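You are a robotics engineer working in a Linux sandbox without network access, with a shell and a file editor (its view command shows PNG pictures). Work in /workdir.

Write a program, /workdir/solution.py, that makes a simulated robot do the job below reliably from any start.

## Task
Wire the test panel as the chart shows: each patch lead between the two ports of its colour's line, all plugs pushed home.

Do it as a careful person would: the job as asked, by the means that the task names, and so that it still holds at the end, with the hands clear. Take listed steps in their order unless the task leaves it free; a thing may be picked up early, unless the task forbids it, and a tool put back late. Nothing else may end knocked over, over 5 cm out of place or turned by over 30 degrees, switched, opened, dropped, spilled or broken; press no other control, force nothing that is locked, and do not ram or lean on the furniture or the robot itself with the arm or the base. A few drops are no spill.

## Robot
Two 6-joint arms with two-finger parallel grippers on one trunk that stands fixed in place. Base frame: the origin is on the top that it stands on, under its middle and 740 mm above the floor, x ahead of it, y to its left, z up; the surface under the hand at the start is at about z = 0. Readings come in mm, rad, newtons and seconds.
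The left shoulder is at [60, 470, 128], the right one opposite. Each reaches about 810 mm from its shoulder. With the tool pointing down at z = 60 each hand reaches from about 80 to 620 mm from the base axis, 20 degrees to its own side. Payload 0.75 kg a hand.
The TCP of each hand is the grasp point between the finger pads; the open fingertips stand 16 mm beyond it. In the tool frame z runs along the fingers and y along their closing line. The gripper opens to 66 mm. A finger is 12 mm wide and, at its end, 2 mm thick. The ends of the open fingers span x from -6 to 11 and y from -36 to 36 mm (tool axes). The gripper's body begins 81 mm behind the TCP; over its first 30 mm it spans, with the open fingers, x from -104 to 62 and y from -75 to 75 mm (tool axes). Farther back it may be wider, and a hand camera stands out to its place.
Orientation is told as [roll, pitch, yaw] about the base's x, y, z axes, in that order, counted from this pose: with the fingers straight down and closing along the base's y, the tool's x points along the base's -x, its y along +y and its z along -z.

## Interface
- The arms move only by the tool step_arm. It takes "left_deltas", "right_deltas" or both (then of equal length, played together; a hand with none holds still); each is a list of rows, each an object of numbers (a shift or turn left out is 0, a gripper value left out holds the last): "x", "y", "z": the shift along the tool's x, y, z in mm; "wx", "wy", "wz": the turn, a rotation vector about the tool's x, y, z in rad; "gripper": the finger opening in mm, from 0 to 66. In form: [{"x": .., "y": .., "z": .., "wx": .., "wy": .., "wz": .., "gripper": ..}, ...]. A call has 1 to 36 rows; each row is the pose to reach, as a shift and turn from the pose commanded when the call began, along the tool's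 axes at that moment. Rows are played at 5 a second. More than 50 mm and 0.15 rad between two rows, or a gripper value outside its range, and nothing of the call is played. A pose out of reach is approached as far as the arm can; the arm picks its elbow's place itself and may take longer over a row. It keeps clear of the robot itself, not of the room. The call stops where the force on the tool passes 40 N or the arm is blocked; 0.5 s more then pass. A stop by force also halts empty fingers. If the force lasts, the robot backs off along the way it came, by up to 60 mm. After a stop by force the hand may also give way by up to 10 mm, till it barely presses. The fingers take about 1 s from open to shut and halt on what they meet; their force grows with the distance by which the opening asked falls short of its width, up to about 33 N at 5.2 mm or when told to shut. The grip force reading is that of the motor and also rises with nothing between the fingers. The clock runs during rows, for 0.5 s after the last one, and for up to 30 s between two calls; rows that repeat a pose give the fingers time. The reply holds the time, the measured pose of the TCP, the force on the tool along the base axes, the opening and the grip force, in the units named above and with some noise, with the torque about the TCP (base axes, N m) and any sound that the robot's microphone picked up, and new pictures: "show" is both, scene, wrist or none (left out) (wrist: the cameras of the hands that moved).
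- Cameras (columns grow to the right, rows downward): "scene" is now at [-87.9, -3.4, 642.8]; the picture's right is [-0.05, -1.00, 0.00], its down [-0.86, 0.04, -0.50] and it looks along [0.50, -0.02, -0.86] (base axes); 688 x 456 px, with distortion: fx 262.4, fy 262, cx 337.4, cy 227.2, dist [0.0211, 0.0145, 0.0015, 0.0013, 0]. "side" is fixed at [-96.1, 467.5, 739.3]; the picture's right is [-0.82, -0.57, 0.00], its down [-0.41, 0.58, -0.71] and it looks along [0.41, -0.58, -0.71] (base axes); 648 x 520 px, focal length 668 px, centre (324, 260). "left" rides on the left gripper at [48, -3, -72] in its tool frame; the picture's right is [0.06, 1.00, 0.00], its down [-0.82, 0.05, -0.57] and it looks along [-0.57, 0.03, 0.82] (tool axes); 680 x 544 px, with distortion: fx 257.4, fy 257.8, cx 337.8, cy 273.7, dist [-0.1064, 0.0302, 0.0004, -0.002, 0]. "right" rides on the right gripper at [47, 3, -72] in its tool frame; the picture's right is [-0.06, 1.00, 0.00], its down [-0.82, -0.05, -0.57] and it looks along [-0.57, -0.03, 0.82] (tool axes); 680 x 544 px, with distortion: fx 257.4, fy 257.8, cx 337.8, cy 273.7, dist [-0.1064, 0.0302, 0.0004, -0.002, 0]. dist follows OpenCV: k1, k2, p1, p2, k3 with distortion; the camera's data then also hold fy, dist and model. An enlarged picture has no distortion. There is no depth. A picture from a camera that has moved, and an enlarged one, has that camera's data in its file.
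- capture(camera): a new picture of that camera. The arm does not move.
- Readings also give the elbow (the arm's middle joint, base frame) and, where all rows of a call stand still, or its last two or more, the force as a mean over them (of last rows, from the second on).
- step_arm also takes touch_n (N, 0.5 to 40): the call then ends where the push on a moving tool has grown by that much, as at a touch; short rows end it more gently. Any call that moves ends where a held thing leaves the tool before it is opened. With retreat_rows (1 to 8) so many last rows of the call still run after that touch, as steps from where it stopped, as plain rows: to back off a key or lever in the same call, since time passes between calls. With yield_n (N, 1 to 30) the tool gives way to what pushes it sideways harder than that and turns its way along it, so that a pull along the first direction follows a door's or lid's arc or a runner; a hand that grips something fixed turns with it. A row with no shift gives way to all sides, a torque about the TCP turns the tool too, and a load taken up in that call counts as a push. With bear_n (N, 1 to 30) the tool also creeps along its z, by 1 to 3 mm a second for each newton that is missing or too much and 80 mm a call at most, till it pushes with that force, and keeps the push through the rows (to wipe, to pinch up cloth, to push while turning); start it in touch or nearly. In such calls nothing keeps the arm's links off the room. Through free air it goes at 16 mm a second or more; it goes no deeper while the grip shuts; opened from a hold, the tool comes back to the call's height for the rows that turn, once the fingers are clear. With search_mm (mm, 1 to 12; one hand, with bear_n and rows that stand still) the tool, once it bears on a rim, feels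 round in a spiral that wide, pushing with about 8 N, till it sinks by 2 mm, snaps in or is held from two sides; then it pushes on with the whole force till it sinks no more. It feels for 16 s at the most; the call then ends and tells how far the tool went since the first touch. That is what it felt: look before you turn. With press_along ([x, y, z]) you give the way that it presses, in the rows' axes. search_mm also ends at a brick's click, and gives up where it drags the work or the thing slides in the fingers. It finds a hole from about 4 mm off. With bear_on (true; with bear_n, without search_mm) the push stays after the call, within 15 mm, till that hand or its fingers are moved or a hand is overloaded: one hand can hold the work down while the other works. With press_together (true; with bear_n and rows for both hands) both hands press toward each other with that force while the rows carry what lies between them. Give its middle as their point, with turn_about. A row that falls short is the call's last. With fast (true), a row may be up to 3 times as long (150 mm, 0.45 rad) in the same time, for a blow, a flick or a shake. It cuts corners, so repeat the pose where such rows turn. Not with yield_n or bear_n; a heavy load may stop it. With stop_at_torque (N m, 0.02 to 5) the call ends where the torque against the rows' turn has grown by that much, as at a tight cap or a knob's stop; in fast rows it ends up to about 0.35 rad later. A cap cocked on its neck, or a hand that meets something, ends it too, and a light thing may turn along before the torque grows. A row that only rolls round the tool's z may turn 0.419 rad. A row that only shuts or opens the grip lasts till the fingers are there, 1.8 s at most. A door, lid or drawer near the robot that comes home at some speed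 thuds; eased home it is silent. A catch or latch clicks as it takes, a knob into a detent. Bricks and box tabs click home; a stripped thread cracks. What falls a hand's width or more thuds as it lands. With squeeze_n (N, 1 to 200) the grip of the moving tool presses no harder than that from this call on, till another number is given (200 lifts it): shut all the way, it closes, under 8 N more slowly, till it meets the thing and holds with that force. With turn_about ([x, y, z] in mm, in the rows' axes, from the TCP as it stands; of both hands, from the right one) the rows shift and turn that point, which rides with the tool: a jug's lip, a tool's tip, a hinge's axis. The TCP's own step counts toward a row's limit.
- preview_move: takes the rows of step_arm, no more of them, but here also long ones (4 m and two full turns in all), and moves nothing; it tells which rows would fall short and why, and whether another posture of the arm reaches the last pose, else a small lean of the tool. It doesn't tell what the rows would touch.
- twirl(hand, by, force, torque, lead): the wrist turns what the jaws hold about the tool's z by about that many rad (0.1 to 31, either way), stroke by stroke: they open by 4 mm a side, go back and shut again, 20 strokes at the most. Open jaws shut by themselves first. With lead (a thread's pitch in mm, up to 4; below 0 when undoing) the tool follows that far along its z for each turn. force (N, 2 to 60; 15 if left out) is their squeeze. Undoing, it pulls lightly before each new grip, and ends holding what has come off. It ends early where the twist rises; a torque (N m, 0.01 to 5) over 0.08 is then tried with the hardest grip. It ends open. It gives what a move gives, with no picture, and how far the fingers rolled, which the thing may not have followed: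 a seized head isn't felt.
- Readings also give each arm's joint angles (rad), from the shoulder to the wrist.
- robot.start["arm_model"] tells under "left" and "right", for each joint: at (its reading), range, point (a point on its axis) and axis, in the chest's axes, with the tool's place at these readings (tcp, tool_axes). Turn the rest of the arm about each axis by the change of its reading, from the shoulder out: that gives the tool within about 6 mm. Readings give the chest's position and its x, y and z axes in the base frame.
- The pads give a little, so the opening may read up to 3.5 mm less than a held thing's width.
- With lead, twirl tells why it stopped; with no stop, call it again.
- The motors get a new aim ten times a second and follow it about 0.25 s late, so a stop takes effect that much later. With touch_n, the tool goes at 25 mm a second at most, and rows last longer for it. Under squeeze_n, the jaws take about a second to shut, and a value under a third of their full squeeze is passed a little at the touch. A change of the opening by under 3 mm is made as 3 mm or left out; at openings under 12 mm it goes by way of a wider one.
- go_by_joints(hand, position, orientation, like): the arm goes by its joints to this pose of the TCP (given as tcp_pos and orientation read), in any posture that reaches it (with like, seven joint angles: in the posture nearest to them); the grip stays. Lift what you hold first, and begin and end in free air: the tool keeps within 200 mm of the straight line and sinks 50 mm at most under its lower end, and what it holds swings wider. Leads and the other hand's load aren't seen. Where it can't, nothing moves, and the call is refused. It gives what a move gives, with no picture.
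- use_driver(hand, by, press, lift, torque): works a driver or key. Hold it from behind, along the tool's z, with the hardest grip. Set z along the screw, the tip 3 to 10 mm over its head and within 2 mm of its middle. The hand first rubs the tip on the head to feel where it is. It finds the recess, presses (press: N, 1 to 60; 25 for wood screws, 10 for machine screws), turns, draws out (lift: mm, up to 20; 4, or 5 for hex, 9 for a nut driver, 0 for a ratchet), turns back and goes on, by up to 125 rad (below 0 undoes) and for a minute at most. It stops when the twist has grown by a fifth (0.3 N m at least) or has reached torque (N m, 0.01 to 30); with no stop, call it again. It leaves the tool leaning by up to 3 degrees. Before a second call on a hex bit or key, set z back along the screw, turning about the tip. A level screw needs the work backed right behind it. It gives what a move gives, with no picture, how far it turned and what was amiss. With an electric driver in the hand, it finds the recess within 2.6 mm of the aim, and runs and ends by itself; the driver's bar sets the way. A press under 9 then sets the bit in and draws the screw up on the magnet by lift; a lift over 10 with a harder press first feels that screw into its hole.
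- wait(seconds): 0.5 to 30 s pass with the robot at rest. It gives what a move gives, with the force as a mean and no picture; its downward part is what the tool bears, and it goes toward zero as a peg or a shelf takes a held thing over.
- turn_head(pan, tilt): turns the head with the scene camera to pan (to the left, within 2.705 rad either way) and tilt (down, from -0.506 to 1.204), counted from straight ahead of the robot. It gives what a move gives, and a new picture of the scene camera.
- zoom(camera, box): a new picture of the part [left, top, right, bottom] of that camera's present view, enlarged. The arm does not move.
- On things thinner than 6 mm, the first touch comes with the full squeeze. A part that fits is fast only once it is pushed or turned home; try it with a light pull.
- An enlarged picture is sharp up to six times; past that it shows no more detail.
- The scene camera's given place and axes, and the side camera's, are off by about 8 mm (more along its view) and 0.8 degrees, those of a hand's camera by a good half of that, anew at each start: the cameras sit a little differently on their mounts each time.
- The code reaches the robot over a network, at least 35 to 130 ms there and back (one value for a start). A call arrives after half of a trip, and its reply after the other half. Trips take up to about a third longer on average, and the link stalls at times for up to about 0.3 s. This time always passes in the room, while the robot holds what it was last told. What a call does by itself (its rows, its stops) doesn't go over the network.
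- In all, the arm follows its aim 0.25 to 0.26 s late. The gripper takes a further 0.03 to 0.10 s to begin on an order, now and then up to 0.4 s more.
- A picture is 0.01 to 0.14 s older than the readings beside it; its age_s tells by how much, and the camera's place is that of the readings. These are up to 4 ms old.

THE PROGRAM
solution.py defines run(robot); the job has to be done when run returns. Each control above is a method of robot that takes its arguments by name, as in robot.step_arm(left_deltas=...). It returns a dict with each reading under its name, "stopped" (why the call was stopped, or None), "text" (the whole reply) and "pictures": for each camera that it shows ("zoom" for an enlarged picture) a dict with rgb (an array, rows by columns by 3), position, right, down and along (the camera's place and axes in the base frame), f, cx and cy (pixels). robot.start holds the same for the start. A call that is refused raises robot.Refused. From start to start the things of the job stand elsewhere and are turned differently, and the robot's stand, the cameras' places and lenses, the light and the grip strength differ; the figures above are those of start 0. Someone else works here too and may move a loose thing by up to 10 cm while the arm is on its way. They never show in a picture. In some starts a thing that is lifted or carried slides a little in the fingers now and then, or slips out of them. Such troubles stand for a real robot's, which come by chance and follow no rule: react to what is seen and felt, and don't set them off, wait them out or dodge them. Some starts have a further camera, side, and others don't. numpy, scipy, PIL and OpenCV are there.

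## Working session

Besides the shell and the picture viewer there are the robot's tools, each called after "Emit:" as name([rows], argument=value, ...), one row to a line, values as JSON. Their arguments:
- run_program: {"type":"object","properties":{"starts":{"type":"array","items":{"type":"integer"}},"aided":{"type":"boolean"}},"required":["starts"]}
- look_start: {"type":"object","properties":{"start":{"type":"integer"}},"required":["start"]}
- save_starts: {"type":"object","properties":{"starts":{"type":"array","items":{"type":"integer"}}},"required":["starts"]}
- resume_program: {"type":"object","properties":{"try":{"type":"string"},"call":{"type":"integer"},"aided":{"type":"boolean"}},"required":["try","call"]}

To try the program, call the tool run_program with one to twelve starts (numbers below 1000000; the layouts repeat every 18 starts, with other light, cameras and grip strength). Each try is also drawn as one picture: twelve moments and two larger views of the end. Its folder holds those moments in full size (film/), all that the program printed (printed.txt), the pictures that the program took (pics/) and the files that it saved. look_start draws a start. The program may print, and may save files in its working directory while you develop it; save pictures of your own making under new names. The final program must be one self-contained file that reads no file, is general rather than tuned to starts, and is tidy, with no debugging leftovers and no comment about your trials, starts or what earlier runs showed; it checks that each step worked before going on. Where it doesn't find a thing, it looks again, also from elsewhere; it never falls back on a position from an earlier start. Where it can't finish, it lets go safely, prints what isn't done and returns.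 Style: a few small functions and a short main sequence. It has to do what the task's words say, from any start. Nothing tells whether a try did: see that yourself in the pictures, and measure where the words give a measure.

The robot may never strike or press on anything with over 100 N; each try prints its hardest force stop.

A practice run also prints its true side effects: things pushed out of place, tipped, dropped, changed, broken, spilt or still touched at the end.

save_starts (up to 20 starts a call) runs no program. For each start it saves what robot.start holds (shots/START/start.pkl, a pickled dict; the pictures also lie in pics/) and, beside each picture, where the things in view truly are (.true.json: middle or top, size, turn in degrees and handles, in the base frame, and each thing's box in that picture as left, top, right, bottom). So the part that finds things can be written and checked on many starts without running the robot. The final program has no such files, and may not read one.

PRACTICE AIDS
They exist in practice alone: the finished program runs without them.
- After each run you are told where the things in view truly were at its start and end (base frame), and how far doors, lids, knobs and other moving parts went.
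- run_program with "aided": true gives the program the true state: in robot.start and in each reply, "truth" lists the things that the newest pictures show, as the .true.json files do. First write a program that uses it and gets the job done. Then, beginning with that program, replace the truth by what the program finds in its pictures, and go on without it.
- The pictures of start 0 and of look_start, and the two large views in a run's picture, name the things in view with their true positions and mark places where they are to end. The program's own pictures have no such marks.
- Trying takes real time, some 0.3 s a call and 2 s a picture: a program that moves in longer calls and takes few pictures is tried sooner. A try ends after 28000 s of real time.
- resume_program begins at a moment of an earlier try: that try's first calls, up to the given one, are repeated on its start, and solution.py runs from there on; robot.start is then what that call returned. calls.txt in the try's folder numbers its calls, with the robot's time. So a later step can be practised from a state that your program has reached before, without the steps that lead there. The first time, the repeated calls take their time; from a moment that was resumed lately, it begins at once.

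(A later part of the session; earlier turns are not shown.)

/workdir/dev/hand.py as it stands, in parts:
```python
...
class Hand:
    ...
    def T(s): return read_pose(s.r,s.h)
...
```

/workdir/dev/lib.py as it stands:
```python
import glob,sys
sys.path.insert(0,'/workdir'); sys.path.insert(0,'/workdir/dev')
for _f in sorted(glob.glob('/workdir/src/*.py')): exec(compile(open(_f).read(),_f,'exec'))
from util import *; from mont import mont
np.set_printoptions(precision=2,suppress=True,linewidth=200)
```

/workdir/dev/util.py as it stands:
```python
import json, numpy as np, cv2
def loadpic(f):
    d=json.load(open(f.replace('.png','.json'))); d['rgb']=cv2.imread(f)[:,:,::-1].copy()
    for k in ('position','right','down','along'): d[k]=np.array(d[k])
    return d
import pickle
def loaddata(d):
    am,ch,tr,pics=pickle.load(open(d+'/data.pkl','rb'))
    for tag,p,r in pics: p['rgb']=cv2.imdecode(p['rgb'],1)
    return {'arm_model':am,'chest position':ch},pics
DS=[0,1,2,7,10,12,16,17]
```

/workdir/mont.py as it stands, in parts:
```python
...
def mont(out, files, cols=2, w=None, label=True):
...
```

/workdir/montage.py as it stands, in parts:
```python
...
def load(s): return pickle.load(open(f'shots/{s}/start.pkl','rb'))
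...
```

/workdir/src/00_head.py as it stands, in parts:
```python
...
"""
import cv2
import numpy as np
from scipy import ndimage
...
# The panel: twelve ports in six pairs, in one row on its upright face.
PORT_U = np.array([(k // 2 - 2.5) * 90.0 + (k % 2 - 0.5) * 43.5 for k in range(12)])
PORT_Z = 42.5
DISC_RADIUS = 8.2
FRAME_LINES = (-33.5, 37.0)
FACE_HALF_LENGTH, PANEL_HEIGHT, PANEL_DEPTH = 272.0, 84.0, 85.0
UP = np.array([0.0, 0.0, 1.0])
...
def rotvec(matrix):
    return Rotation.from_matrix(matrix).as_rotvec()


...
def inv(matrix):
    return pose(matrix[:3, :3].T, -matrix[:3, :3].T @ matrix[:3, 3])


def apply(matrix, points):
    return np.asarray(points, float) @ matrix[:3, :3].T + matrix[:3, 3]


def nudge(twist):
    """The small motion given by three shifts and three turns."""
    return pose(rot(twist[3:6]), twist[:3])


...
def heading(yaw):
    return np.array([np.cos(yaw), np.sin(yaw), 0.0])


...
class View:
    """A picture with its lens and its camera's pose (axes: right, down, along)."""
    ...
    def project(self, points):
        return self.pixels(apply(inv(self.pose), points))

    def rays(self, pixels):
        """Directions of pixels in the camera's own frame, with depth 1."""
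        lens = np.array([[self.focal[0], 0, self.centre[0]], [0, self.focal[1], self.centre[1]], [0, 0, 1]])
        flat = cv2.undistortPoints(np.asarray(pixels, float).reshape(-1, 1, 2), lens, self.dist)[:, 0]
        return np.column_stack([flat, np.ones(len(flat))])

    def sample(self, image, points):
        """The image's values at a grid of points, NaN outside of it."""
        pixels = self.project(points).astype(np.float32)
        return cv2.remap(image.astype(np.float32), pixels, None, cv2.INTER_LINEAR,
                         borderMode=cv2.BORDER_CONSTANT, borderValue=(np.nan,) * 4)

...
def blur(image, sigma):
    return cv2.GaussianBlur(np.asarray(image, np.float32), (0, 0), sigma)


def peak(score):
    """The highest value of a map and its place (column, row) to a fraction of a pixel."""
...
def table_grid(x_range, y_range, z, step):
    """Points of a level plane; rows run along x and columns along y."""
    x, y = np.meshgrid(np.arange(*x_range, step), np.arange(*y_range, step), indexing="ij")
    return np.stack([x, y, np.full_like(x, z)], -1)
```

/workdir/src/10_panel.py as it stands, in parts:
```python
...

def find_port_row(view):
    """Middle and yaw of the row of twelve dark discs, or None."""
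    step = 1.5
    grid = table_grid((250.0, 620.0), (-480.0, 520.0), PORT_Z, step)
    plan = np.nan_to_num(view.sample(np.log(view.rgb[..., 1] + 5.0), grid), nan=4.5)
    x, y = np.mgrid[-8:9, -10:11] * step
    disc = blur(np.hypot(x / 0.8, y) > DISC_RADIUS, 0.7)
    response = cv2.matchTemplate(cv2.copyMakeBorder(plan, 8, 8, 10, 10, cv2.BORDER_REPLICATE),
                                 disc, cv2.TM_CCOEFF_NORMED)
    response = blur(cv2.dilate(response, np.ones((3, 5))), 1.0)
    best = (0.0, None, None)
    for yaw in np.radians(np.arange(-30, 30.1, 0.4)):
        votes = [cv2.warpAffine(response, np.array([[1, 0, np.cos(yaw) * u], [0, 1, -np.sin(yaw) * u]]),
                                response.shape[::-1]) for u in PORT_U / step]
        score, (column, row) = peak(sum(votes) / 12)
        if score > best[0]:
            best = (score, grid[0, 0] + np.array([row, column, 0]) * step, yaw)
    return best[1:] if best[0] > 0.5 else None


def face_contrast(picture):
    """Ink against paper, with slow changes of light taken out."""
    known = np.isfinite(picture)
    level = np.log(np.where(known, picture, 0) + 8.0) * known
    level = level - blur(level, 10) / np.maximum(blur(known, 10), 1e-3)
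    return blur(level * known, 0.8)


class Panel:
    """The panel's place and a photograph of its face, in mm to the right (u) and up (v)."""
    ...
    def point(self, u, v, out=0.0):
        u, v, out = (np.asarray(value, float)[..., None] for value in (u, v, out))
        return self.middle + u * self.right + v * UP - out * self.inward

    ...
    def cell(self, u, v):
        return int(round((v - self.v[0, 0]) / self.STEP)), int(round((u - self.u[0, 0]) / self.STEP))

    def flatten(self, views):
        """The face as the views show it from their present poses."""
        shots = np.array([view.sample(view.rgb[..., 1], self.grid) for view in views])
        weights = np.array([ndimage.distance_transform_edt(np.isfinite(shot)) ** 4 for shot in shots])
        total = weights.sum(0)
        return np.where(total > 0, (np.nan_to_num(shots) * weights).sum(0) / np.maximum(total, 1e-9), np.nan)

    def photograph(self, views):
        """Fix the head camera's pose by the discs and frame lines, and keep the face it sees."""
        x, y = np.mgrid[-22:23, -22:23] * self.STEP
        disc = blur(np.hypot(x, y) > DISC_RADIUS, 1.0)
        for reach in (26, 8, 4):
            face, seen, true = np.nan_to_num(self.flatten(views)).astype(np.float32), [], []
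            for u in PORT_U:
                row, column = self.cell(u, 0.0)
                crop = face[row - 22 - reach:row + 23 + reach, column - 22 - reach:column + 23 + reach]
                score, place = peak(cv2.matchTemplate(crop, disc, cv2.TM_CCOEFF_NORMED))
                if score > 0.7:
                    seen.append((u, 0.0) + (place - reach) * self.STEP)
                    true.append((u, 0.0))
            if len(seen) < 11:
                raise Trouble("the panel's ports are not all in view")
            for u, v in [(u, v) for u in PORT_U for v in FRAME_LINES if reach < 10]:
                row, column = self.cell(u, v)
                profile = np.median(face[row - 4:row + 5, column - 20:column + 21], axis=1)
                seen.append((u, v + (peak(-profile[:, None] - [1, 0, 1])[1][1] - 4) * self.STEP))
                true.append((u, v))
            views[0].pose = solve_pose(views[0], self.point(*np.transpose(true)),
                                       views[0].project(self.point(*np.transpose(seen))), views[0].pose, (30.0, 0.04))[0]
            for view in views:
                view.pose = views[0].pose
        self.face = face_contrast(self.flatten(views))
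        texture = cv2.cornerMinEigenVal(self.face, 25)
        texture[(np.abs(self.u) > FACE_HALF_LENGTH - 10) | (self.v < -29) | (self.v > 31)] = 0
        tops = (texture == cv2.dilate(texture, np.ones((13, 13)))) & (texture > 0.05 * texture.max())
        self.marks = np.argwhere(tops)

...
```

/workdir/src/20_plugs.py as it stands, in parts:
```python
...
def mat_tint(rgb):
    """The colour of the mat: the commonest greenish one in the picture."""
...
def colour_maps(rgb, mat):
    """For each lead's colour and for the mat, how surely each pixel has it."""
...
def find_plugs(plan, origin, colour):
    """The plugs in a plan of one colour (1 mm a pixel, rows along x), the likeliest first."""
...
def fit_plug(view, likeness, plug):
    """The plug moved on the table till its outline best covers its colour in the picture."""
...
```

View /workdir/view/a.png

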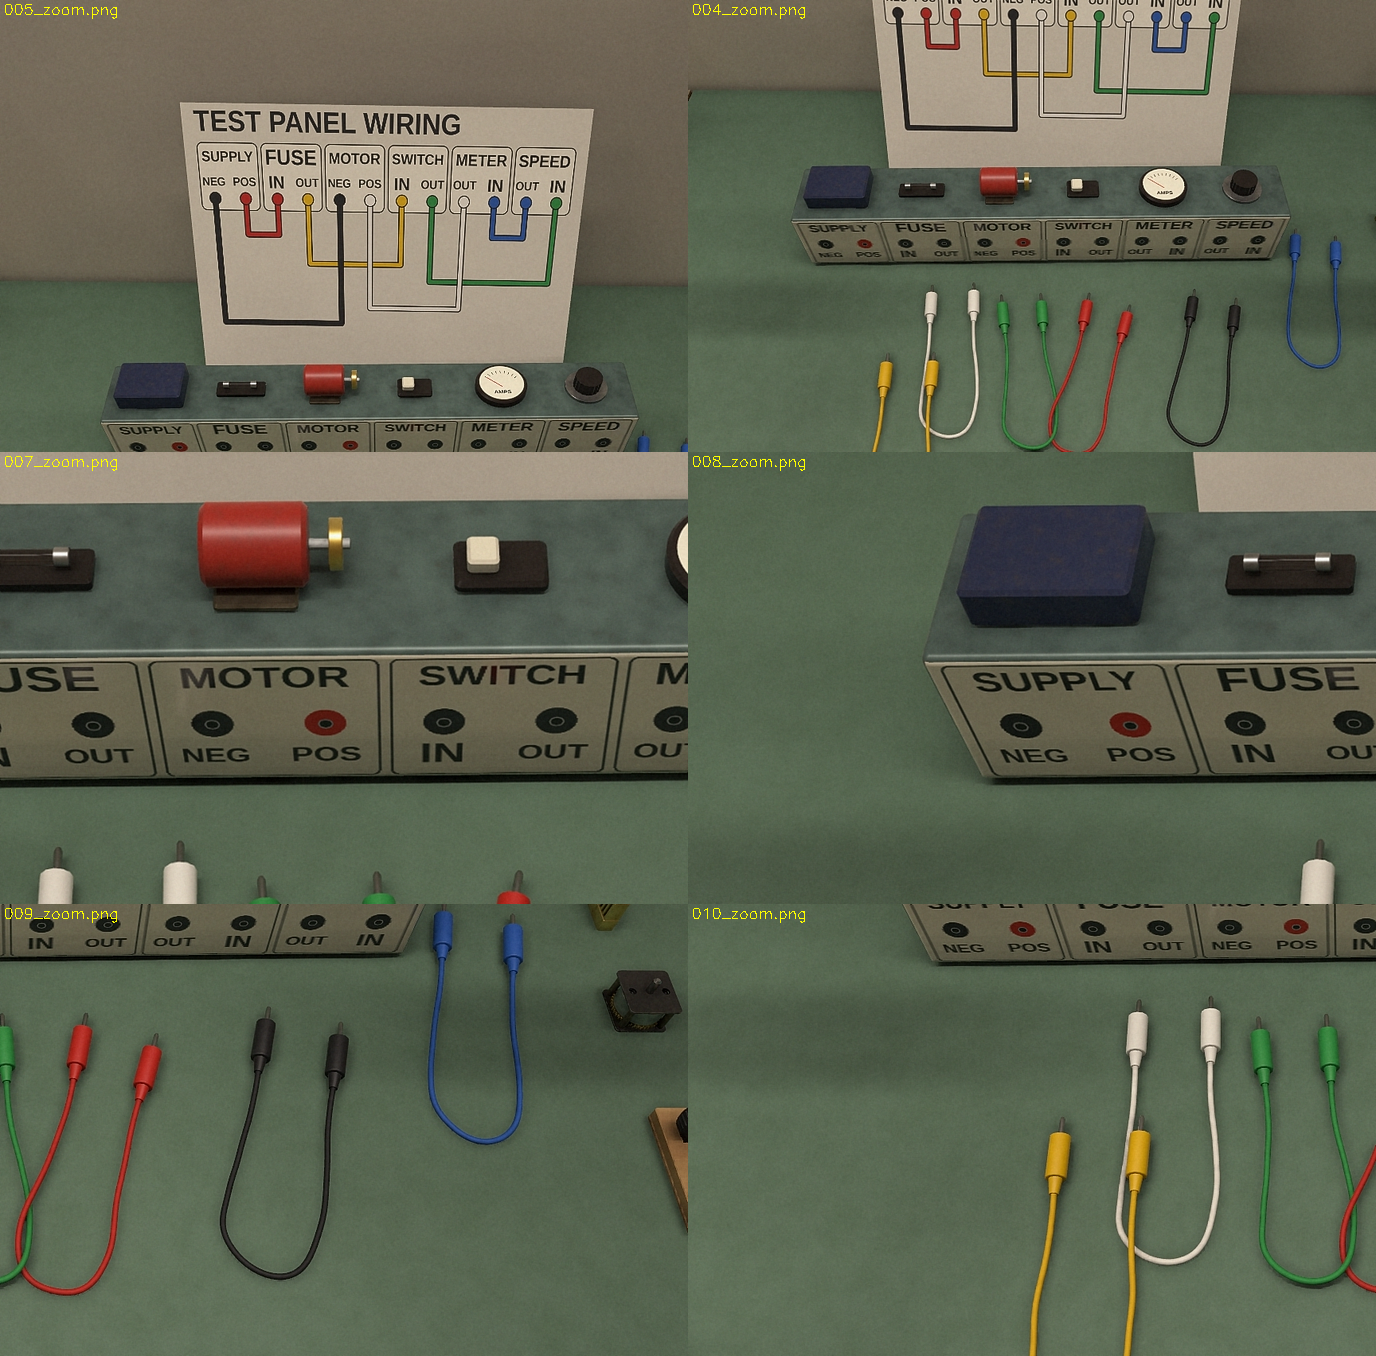

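View /workdir/view/b.png

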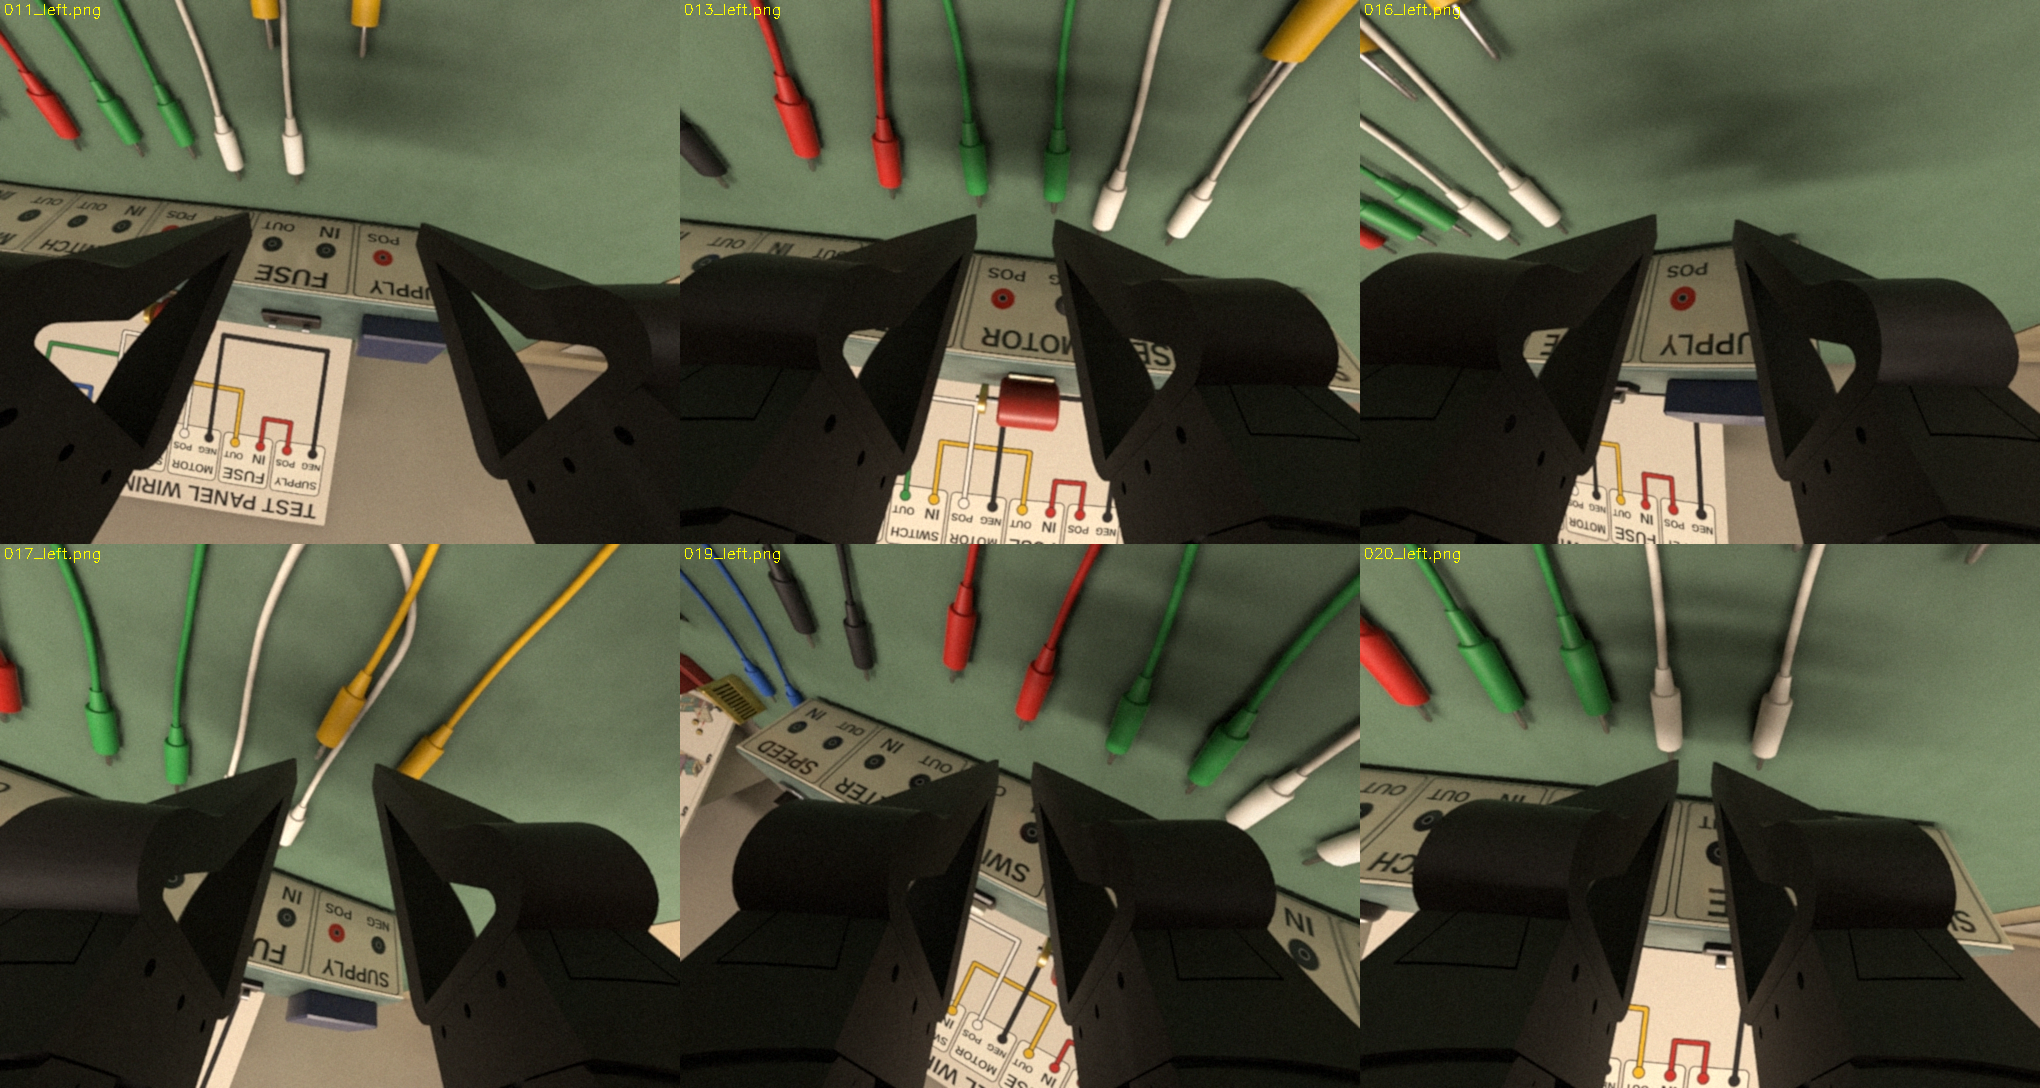

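```bash
cd /workdir; cat > /tmp/edit.py <<'EOF'
import re
s=open('src/10_panel.py').read()
a=s.index('def find_port_row'); b=s.index('def face_contrast')
s=s[:a]+'''def find_port_row(view):
    """Middle and yaw of the row of twelve dark discs, or None."""
    step = 1.5
    grid = table_grid((250.0, 620.0), (-480.0, 520.0), PORT_Z, step)
    plan = np.nan_to_num(view.sample(np.log(view.rgb[..., 1] + 5.0), grid), nan=4.5)
    x, y = np.mgrid[-8:9, -10:11] * step
    response = cv2.matchTemplate(cv2.copyMakeBorder(plan, 8, 8, 10, 10, cv2.BORDER_REPLICATE),
                                 blur(np.hypot(x / 0.8, y) > DISC_RADIUS, 0.7), cv2.TM_CCOEFF_NORMED)
    discs = np.argwhere((response > 0.5) & (response == cv2.dilate(response, np.ones((9, 9)))))
    response, best = cv2.dilate(response, np.ones((3, 3))), (0.45, None)
    for first, last in itertools.permutations(discs, 2):
        span = (first - last) * step
        if span[1] > 2 * abs(span[0]) and abs(np.hypot(*span) / np.ptp(PORT_U) - 1) < 0.08:
            row = np.rint(first + np.outer((PORT_U - PORT_U[0]) / np.ptp(PORT_U), last - first)).astype(int)
            score = np.sort(response[tuple(row.T)])[:4].mean()
            if score > best[0]:
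                best = (score, (grid[0, 0] + np.r_[first + last, 0] * step / 2, np.arctan2(-span[0], span[1])))
    return best[1]


'''+s[b:]
open('src/10_panel.py','w').write(s)
s=open('src/00_head.py').read()
s=s.replace('import cv2\n','import itertools\n\nimport cv2\n',1)
open('src/00_head.py','w').write(s)
EOF
python3 /tmp/edit.py
cat > dev/t3.py <<'EOF'
import sys,time,json; sys.path.insert(0,'dev')
from lib import *
def truth(s):
    return [t for t in json.load(open(f'shots/{s}/pics/000_scene.true.json'))['things'] if 'plug' in t['name']]
OBS=[]
for s in DS:
    st,pics=loaddata(f'runs/008_start{s}')
    pairs=[]
    for k in (6,7):
        v=View(pics[k][1]); mat=mat_tint(v.rgb); M=colour_maps(v.rgb,mat); grid=table_grid((100,480),(-420,440),RADIUS,1.)
        for c in COLOURS[:5]:
            for p in find_plugs(v.sample(M[c],grid),grid[0,0],c):
                q=fit_plug(v,M[c],p); T=[t for t in truth(s) if t['name'].startswith(q.colour)]
                if T and p.score>0.7 and q.score>0.8:
                    t=min(T,key=lambda t:np.linalg.norm(t['centre']-q.centre))
                    if np.linalg.norm(t['centre']-q.centre)<35 and abs(t['tilt']-90)<3 and t['centre'][2]<8: pairs.append((v.rays(v.project(q.centre))[0,:2],np.r_[t['centre'][:2],6.5]-heading(np.radians(t['yaw']+90))))
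    w=View(pics[1][1]); m,yaw=find_port_row(w); P=Panel(m,yaw); vs=[View(p) for t,p,_ in pics if t=='panel']
    P.photograph(vs); f=np.nan_to_num(P.flatten(vs)).astype(np.float32); v=vs[0]
    x,y=np.mgrid[-22:23,-22:23]*.5; d=blur(np.hypot(x,y)>8.2,1); D=[];Ls=[]
    for u in PORT_U:
        i,j=P.cell(u,0); sc,pl=peak(cv2.matchTemplate(f[i-30:i+31,j-30:j+31],d,cv2.TM_CCOEFF_NORMED)); D.append(P.point(u+(pl[0]-8)*.5,(pl[1]-8)*.5))
        for vv in FRAME_LINES:
            i,j=P.cell(u,vv); prof=np.median(f[i-5:i+6,j-20:j+21],1); Ls.append(P.point(u,vv+(peak(-prof[:,None]-[1,0,1])[1][1]-5)*.5))
    nz=lambda X:(lambda l:l[:,:2]/l[:,2:])(apply(inv(v.pose),np.array(X)))
    OBS.append((v.read,np.array([p[0] for p in pairs]),np.array([p[1] for p in pairs]),nz(D),nz(Ls),m,yaw)); print(s,len(pairs),m,np.degrees(yaw))
pickle.dump(OBS,open('/tmp/obs.pkl','wb'))
def res(x):
    mod,pair,pz,l0,l1=x[:5]; U=np.array([(k//2-2.5)*mod+(k%2-.5)*pair for k in range(12)]); R=[]
    for i,(read,pn,pX,D,Ls,m,yaw) in enumerate(OBS):
        y=x[5+9*i:14+9*i]; C=inv(read@nudge(y[:6]*[1,1,1,.001,.001,.001])); nz=lambda X:(lambda l:l[:,:2]/l[:,2:])(apply(C,np.array(X)))
        P=np.r_[m[:2]+y[6:8],pz]; r=heading(yaw+y[8]*.001-np.pi/2)
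        R+=[(nz(pX)-pn).ravel()*700/.45,(nz(P+np.outer(U,r))-D).ravel()*770/.15,(nz([P+u*r+l*UP for u in U for l in (l0,l1)])-Ls)[:,1]*770/.15,y[:3]/8,y[3:6]/10]
    return np.concatenate(R)
r=least_squares(res,np.r_[90,43.5,42.5,-33,36,np.zeros(9*len(OBS))],loss='soft_l1')
print(r.x[:5],np.sqrt(np.diag(np.linalg.inv(r.jac.T@r.jac)))[:5],np.std(r.fun)); print(r.x[5:].reshape(-1,9))
EOF
python3 dev/t3.py
```

```text
0 11 [404.5  22.5  42.5] 0.6700955222245337
1 11 [422.5 -15.   42.5] 0.35809395932357113
2 10 [450.25  49.5   42.5 ] -1.2300884477573488
7 11 [412.  -25.5  42.5] -0.35150343987335203
10 11 [436.75 -21.    42.5 ] -1.5528185449380019
12 11 [395.5 -16.5  42.5] 1.0353531865449448
16 11 [392.5   35.25  42.5 ] -0.0
17 8 [389.5   53.25  42.5 ] -1.0384804578201168
[ 88.54  42.59  51.55 -36.03  37.45] [ 2.99  1.44 20.22  1.2   1.25] 4.271312609139097
[[ -9.65  -1.84  18.75 -18.26   9.14  -4.64 -24.46   0.27   7.77]
 [ -3.67  -6.39  -8.32  11.11   2.25  -9.28  12.17   1.84   9.97]
 [  4.2    6.81 -11.77  -1.21   5.01   0.18 -17.66  -9.02  -0.89]
 [  1.39  12.36 -15.02   3.08 -19.92  -8.62 -19.8   15.68   6.51]
 [-10.09  -4.79   9.21   0.47  -4.86  -0.71  -3.11  14.46   0.1 ]
 [  3.87  -1.81   9.15   3.48 -12.21  12.75  -2.95   6.6  -18.51]
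 [ -6.64   0.98 -10.15   1.76  -2.7   -0.22  -7.95   8.39  -0.01]
 [ 10.05  -2.01   5.23   1.07  17.98   5.22  -4.43 -26.57  -5.26]]
```

```bash
cd /workdir; cat > /tmp/a.py <<'EOF'
import sys; sys.path.insert(0,'dev')
from lib import *
out=[]
for s in (0,2,16):
    st,pics=loaddata(f'runs/008_start{s}')
    w=View(pics[1][1]); m,yaw=find_port_row(w); P=Panel(m,yaw); vs=[View(p) for t,p,_ in pics if t=='panel']
    P.photograph(vs); f=np.nan_to_num(P.flatten(vs)).astype(np.float32)
    im=cv2.cvtColor(np.uint8(np.clip(f*1.8,0,255)),cv2.COLOR_GRAY2BGR); im=cv2.resize(im[:,200:760],None,fx=3,fy=3,interpolation=cv2.INTER_CUBIC)
    for v in range(-50,51,10):
        i=P.cell(0,v)[0]*3+1; cv2.line(im,(0,i),(40,i),(0,0,255),1)
    out.append(im[::-1])
    prof=np.median(f[:,100:-100],1); print(s,np.c_[P.v[:,0],prof][10:50].T,np.c_[P.v[:,0],prof][165:200].T)
mont('view/a.png',out[:2],1)
EOF
python3 /tmp/a.py
```

```text
0 [[-47.   -46.5  -46.   -45.5  -45.   -44.5  -44.   -43.5  -43.   -42.5  -42.   -41.5  -41.   -40.5  -40.   -39.5  -39.   -38.5  -38.   -37.5  -37.   -36.5  -36.   -35.5  -35.   -34.5  -34.   -33.5
  -33.   -32.5  -32.   -31.5  -31.   -30.5  -30.   -29.5  -29.   -28.5  -28.   -27.5 ]
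 [102.3  102.   101.67 101.46 101.07 100.74 100.46 100.15  99.67  99.22  98.95  98.36  97.41  96.33  95.    94.99  95.77  88.67  61.86  32.9   17.99  16.25  15.75  13.92  12.95  12.32   9.51   9.94
   29.03  53.57  56.83  58.35  73.5   81.22  81.28  81.23  82.07  82.54  83.24  83.76]] [[ 30.5   31.    31.5   32.    32.5   33.    33.5   34.    34.5   35.    35.5   36.    36.5   37.    37.5   38.    38.5   39.    39.5   40.    40.5   41.    41.5   42.    42.5   43.    43.5   44.
   44.5   45.    45.5   46.    46.5   47.    47.5 ]
 [ 97.79  95.9   82.22  75.76  72.37  91.02  99.35 100.45 100.76 100.39 105.34  98.05  57.54  52.68 110.74 144.3  157.39 147.96  96.55  67.12  74.16  81.41  87.98 103.51 131.36 147.95 133.14 106.84
   93.16  88.9   88.11  88.23  88.22  88.01  87.84]]
2 [[-47.   -46.5  -46.   -45.5  -45.   -44.5  -44.   -43.5  -43.   -42.5  -42.   -41.5  -41.   -40.5  -40.   -39.5  -39.   -38.5  -38.   -37.5  -37.   -36.5  -36.   -35.5  -35.   -34.5  -34.   -33.5
  -33.   -32.5  -32.   -31.5  -31.   -30.5  -30.   -29.5  -29.   -28.5  -28.   -27.5 ]
 [114.77 114.75 114.57 114.24 113.73 113.28 112.92 112.47 112.11 111.72 111.09 110.25 109.4  108.31 106.68 105.81 105.45 100.52  79.96  48.5   24.46  15.8   13.33  11.27   9.25   7.59   5.37   8.63
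   26.33  50.4   59.86  58.06  71.26  85.26  88.62  88.84  89.76  90.81  91.48  91.83]] [[ 30.5   31.    31.5   32.    32.5   33.    33.5   34.    34.5   35.    35.5   36.    36.5   37.    37.5   38.    38.5   39.    39.5   40.    40.5   41.    41.5   42.    42.5   43.    43.5   44.
   44.5   45.    45.5   46.    46.5   47.    47.5 ]
 [107.83 105.94  92.82  82.53  77.35  94.07 106.92 108.69 109.74 110.03 112.56 108.03  76.11  66.75 114.66 155.71 171.07 161.76 116.    82.41  84.83  95.2  110.94 137.72 160.55 154.   127.24 107.77
  100.74  99.21  99.15  99.2   99.33  99.    98.53]]
16 [[-47.   -46.5  -46.   -45.5  -45.   -44.5  -44.   -43.5  -43.   -42.5  -42.   -41.5  -41.   -40.5  -40.   -39.5  -39.   -38.5  -38.   -37.5  -37.   -36.5  -36.   -35.5  -35.   -34.5  -34.   -33.5
  -33.   -32.5  -32.   -31.5  -31.   -30.5  -30.   -29.5  -29.   -28.5  -28.   -27.5 ]
 [ 97.76  97.5   97.11  96.88  96.47  96.09  95.91  95.25  94.66  94.16  93.85  93.26  92.45  91.1   90.03  90.56  90.5   78.75  51.69  24.76  15.97  15.63  15.25  13.55  12.81  11.21   8.82  10.76
   32.5   50.44  53.27  56.15  71.91  77.79  76.53  77.32  78.29  78.94  79.55  80.2 ]] [[ 30.5   31.    31.5   32.    32.5   33.    33.5   34.    34.5   35.    35.5   36.    36.5   37.    37.5   38.    38.5   39.    39.5   40.    40.5   41.    41.5   42.    42.5   43.    43.5   44.
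   44.5   45.    45.5   46.    46.5   47.    47.5 ]
 [ 94.16  92.75  82.5   69.3   67.05  86.2   94.24  94.96  95.13  96.13  99.21  95.33  61.23  47.55  98.78 138.44 150.92 146.73  95.43  64.87  67.56  77.05  82.54  97.62 123.06 141.75 129.45 102.84
   88.57  84.12  83.8   83.88  83.7   83.48  83.25]]
```

View /workdir/view/a.png

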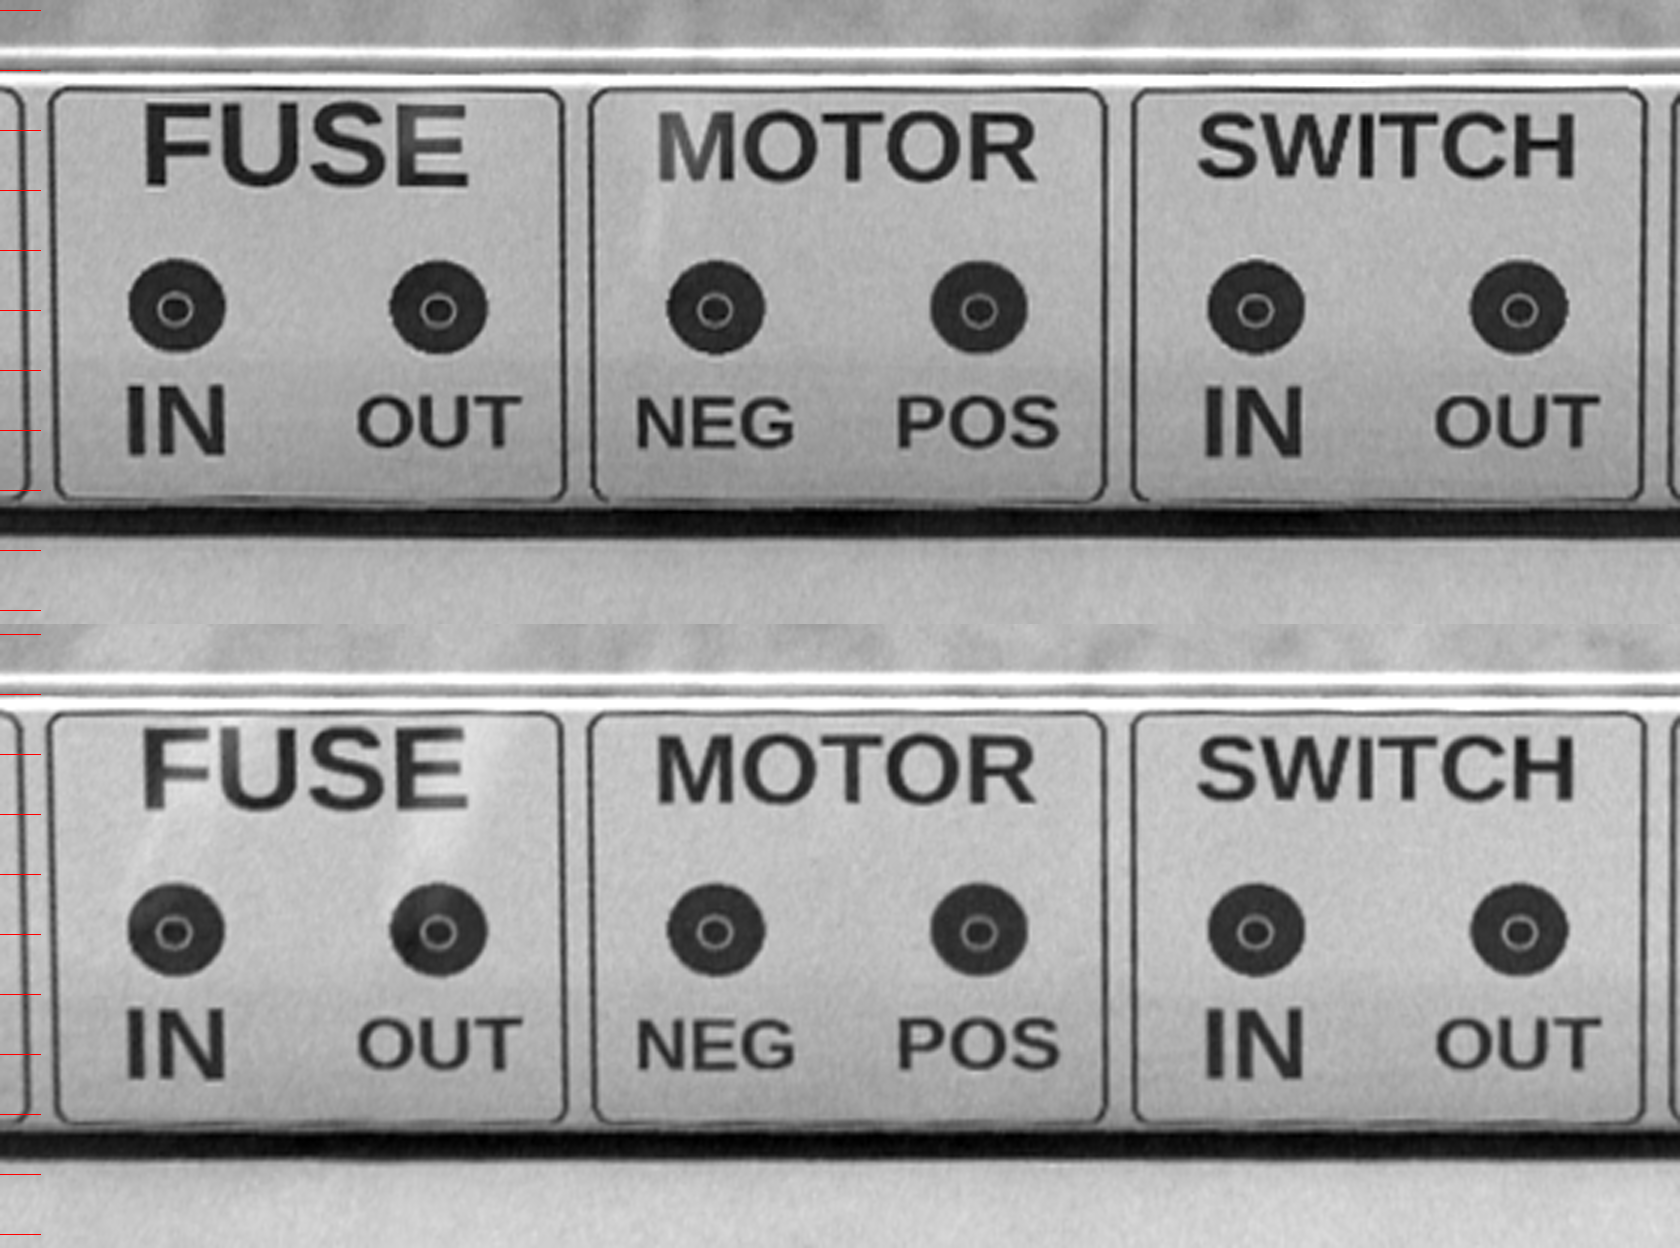

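```bash
cd /workdir; cat > /tmp/a.py <<'EOF'
import sys; sys.path.insert(0,'dev')
from lib import *
OBS=pickle.load(open('/tmp/obs.pkl','rb'))
def res(x,split=False):
    mod,pair,pz,l0,l1=x[:5]; U=np.array([(k//2-2.5)*mod+(k%2-.5)*pair for k in range(12)]); R=[]
    for i,(read,pn,pX,D,Ls,m,yaw) in enumerate(OBS):
        y=x[5+9*i:14+9*i]; C=inv(read@nudge(y[:6]*[1,1,1,.001,.001,.001])); nz=lambda X:(lambda l:l[:,:2]/l[:,2:])(apply(C,np.array(X)))
        P=np.r_[m[:2]+y[6:8],pz]; r=heading(yaw+y[8]*.001-np.pi/2)
        R+=[(nz(pX)-pn).ravel()*700/.45,(nz(P+np.outer(U,r))-D).ravel()*770/.15,(nz([P+u*r+l*UP for u in U for l in (l0,l1)])-Ls)[:,1]*770/.15,y[:3]/8,y[3:6]/10]
    return R if split else np.r_[np.concatenate(R),(pz-42.5)/1.5]
r=least_squares(res,np.r_[90,43.5,42.5,-33,36,np.zeros(9*len(OBS))],loss='cauchy')
print(r.x[:5],np.sqrt(np.diag(np.linalg.inv(r.jac.T@r.jac)))[:5],np.std(r.fun)); print(r.x[5:].reshape(-1,9))
np.set_printoptions(precision=1)
for a in res(r.x,True)[:15]: print(a)
EOF
python3 /tmp/a.py
```

```text
[ 89.88  43.24  42.53 -36.56  38.  ] [0.23 0.11 1.5  0.15 0.14] 4.284756329732372
[[ -9.77  -1.66  18.95 -18.06   9.3   -4.47 -17.58   0.46   7.56]
 [ -3.74  -5.84  -8.48  11.84   2.36  -9.2   19.88   1.57   9.86]
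 [  4.24   7.08 -11.88  -0.86   4.96   0.13  -9.76  -8.34  -0.83]
 [  1.52  12.74 -15.11   3.62 -20.05  -8.63 -12.38  15.54   6.49]
 [-10.19  -4.35   9.29   1.06  -4.69  -0.53   4.6   14.17  -0.14]
 [  4.02  -1.45   9.2    3.93 -12.46  12.71   4.15   6.56 -18.49]
 [ -6.71   1.46 -10.32   2.41  -2.64  -0.19  -0.88   8.96  -0.03]
 [ 10.21  -1.41   5.14   1.7   17.94   4.63   2.38 -26.13  -4.51]]
[-0.4  0.3  0.6  0.4 -0.3 -1.1  0.2 -1.1  0.9  0.2  0.3 -0.6 -0.   0.1 -0.9 -0.4  0.3 -0.3 -0.4  0.4 -0.1  0.9]
[ 0.4  0.2 -0.2  0.2 -0.6  0.1  0.2 -0.9  0.2 -1.   0.1 -1.1  0.1 -1.   0.1 -0.9 -0.1  0.1 -0.   0.  -0.   0.  -0.2  0. ]
[ 0.7  0.8  0.5  0.4  0.5  0.1  0.3  0.  -0.6 -0.5 -1.3 -0.8 -1.3 -0.4 -0.9 -0.6  0.8  0.4  0.8  0.7  0.   0.3  0.9  0.6]
[-1.2 -0.2  2.4]
[-1.8  0.9 -0.4]
[ 0.4 -0.5  0.3 -0.6  0.2 -0.8  0.   0.2 -0.3  0.4 -0.  -0.2  0.2  0.2  0.3 -0.7 -0.9  0.2 -0.3  1.3 -0.2  0.5]
[ 0.2 -0.2 -0.3 -0.3 -0.1  0.   0.   0.1 -0.   0.1  0.1  0.2  0.3  0.2  0.1 -0.  -0.4 -0.2 -0.2 -0.2  0.  -0.1  0.1  0. ]
[ -0.3   0.3   0.3  -0.4  -0.3   0.4  -0.  -11.   -0.2   0.3   0.1  -0.    0.4   0.2   0.2  -0.2  -0.3  -0.2  -0.1  -0.2   0.3  -0.1   0.5  -0.1]
[-0.5 -0.7 -1.1]
[ 1.2  0.2 -0.9]
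[ 0.1  0.8 -0.1 -0.3 -0.1  0.1  0.1  0.3 -0.3 -0.1  0.1  0.2 -0.2 -0.6  0.1 -0.9  0.6  0.1 -0.1  0.4]
[-0.   0.2 -0.1  0.4 -0.   0.1  0.1 -0.   0.2  0.2  0.1  0.3 -0.2  0.4 -0.3  0.3 -0.6  0.4  0.4  0.3  0.2  0.3  0.   0.2]
[ 0.6 -0.5  0.2 -0.4  0.3 -0.1 -0.8 -0.1 -0.9 -0.2 -0.8 -0.1 -0.   0.  -0.1 -0.2  0.3  0.1 -0.1 -0.1 -0.7  0.2 -0.6 -0.1]
[ 0.5  0.9 -1.5]
[-0.1  0.5  0. ]
```

```bash
cd /workdir; cat > /tmp/edit.py <<'EOF'
s=open('src/00_head.py').read()
s=s.replace('* 43.5 for','* 43.2 for').replace('FRAME_LINES = (-33.5, 37.0)','FRAME_LINES = (-35.7, 38.5)')
open('src/00_head.py','w').write(s)
s=open('src/10_panel.py').read()
s=s.replace('''                profile = np.median(face[row - 4:row + 5, column - 20:column + 21], axis=1)
                seen.append((u, v + (peak(-profile[:, None] - [1, 0, 1])[1][1] - 4) * self.STEP))
''','''                rise = np.gradient(np.log(np.median(face[row - 6:row + 7, column - 20:column + 21], axis=1) + 40))
                seen.append((u, v + (peak(rise[:, None] - [1, 0, 1])[1][1] - 6) * self.STEP))
''')
open('src/10_panel.py','w').write(s)
s=open('dev/t3.py').read()
s=s.replace("prof=np.median(f[i-5:i+6,j-20:j+21],1); Ls.append(P.point(u,vv+(peak(-prof[:,None]-[1,0,1])[1][1]-5)*.5))","prof=np.gradient(np.log(40+np.median(f[i-5:i+6,j-20:j+21],1))); Ls.append(P.point(u,vv+(peak(prof[:,None]-[1,0,1])[1][1]-5)*.5))")
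s=s.replace("    return np.concatenate(R)","    return np.r_[np.concatenate(R),(pz-42.5)/1.5]").replace("'soft_l1'","'cauchy'").replace("print(s,len(pairs),m,np.degrees(yaw))","D_=inv(v.read)@v.pose; print(s,len(pairs),m,np.degrees(yaw).round(2),D_[:3,3],rotvec(D_[:3,:3])*1000)")
open('dev/t3.py','w').write(s)
EOF
python3 /tmp/edit.py; python3 dev/t3.py
```

```text
0 11 [404.5  22.5  42.5] 0.67 [-11.92 -12.61  28.71] [-13.79  12.61   1.71]
1 11 [422.5 -15.   42.5] 0.36 [ -7.43  11.89 -20.38] [13.84  8.24 -1.12]
2 10 [450.25  49.5   42.5 ] -1.23 [-3.48  1.82 -6.57] [ 2.33  4.34 -0.58]
7 11 [412.  -25.5  42.5] -0.35 [12.78  4.18 -8.32] [  5.47 -15.02  -3.31]
10 11 [436.75 -21.    42.5 ] -1.55 [3.94 1.11 6.12] [ 3.08 -4.67 -0.72]
12 11 [395.5 -16.5  42.5] 1.04 [18.71  4.51  6.29] [  7.08 -22.46  -2.28]
16 11 [392.5   35.25  42.5 ] -0.0 [  1.94   3.42 -10.25] [ 5.79 -2.23 -0.13]
17 8 [389.5   53.25  42.5 ] -1.04 [-13.21   1.69   3.29] [ 3.36 14.58  1.05]
[ 89.88  43.94  42.53 -35.77  38.65] [0.23 0.12 1.5  0.14 0.14] 4.274030751624997
[[ -9.88  -0.67  18.99 -16.74   9.44  -4.32 -17.59   0.47   7.39]
 [ -3.68  -5.84  -8.47  11.83   2.29  -9.2   19.87   1.58   9.88]
 [  4.1    7.02 -11.88  -0.95   5.14   0.12  -9.73  -8.34  -0.76]
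 [  1.64  11.87 -15.12   2.49 -20.22  -8.56 -12.35  15.54   6.41]
 [-10.05  -5.16   9.23   0.    -4.87  -0.52   4.59  14.17  -0.21]
 [  4.11  -1.05   9.22   4.46 -12.57  12.71   4.14   6.56 -18.54]
 [ -6.74   2.43 -10.27   3.67  -2.6   -0.16  -0.9    8.96  -0.05]
 [ 10.18  -1.62   5.13   1.42  17.97   4.57   2.36 -26.14  -4.41]]
```

```bash
cd /workdir; cat > /tmp/edit.py <<'EOF'
s=open('dev/t3.py').read()
s=s.replace("D.append(P.point(u+(pl[0]-8)*.5,(pl[1]-8)*.5))","D.append(P.point(P.u[i,j]+(pl[0]-8)*.5,P.v[i,j]+(pl[1]-8)*.5))").replace("P.point(u,vv+(peak","P.point(u,P.v[i,j]+(peak")
s=s.replace("print(r.x[5:].reshape(-1,9))","").replace("D_=inv(v.read)@v.pose; print","D_=inv(v.read)@v.pose; 0 and print")
s+="\nprint(np.median(np.abs(r.fun)))\n"
open('dev/t3.py','w').write(s)
EOF
python3 /tmp/edit.py; python3 dev/t3.py
```

```text
[ 89.88  43.74  42.53 -35.57  38.65] [0.23 0.12 1.5  0.14 0.14] 4.274044498517449
0.20118984189532035
```

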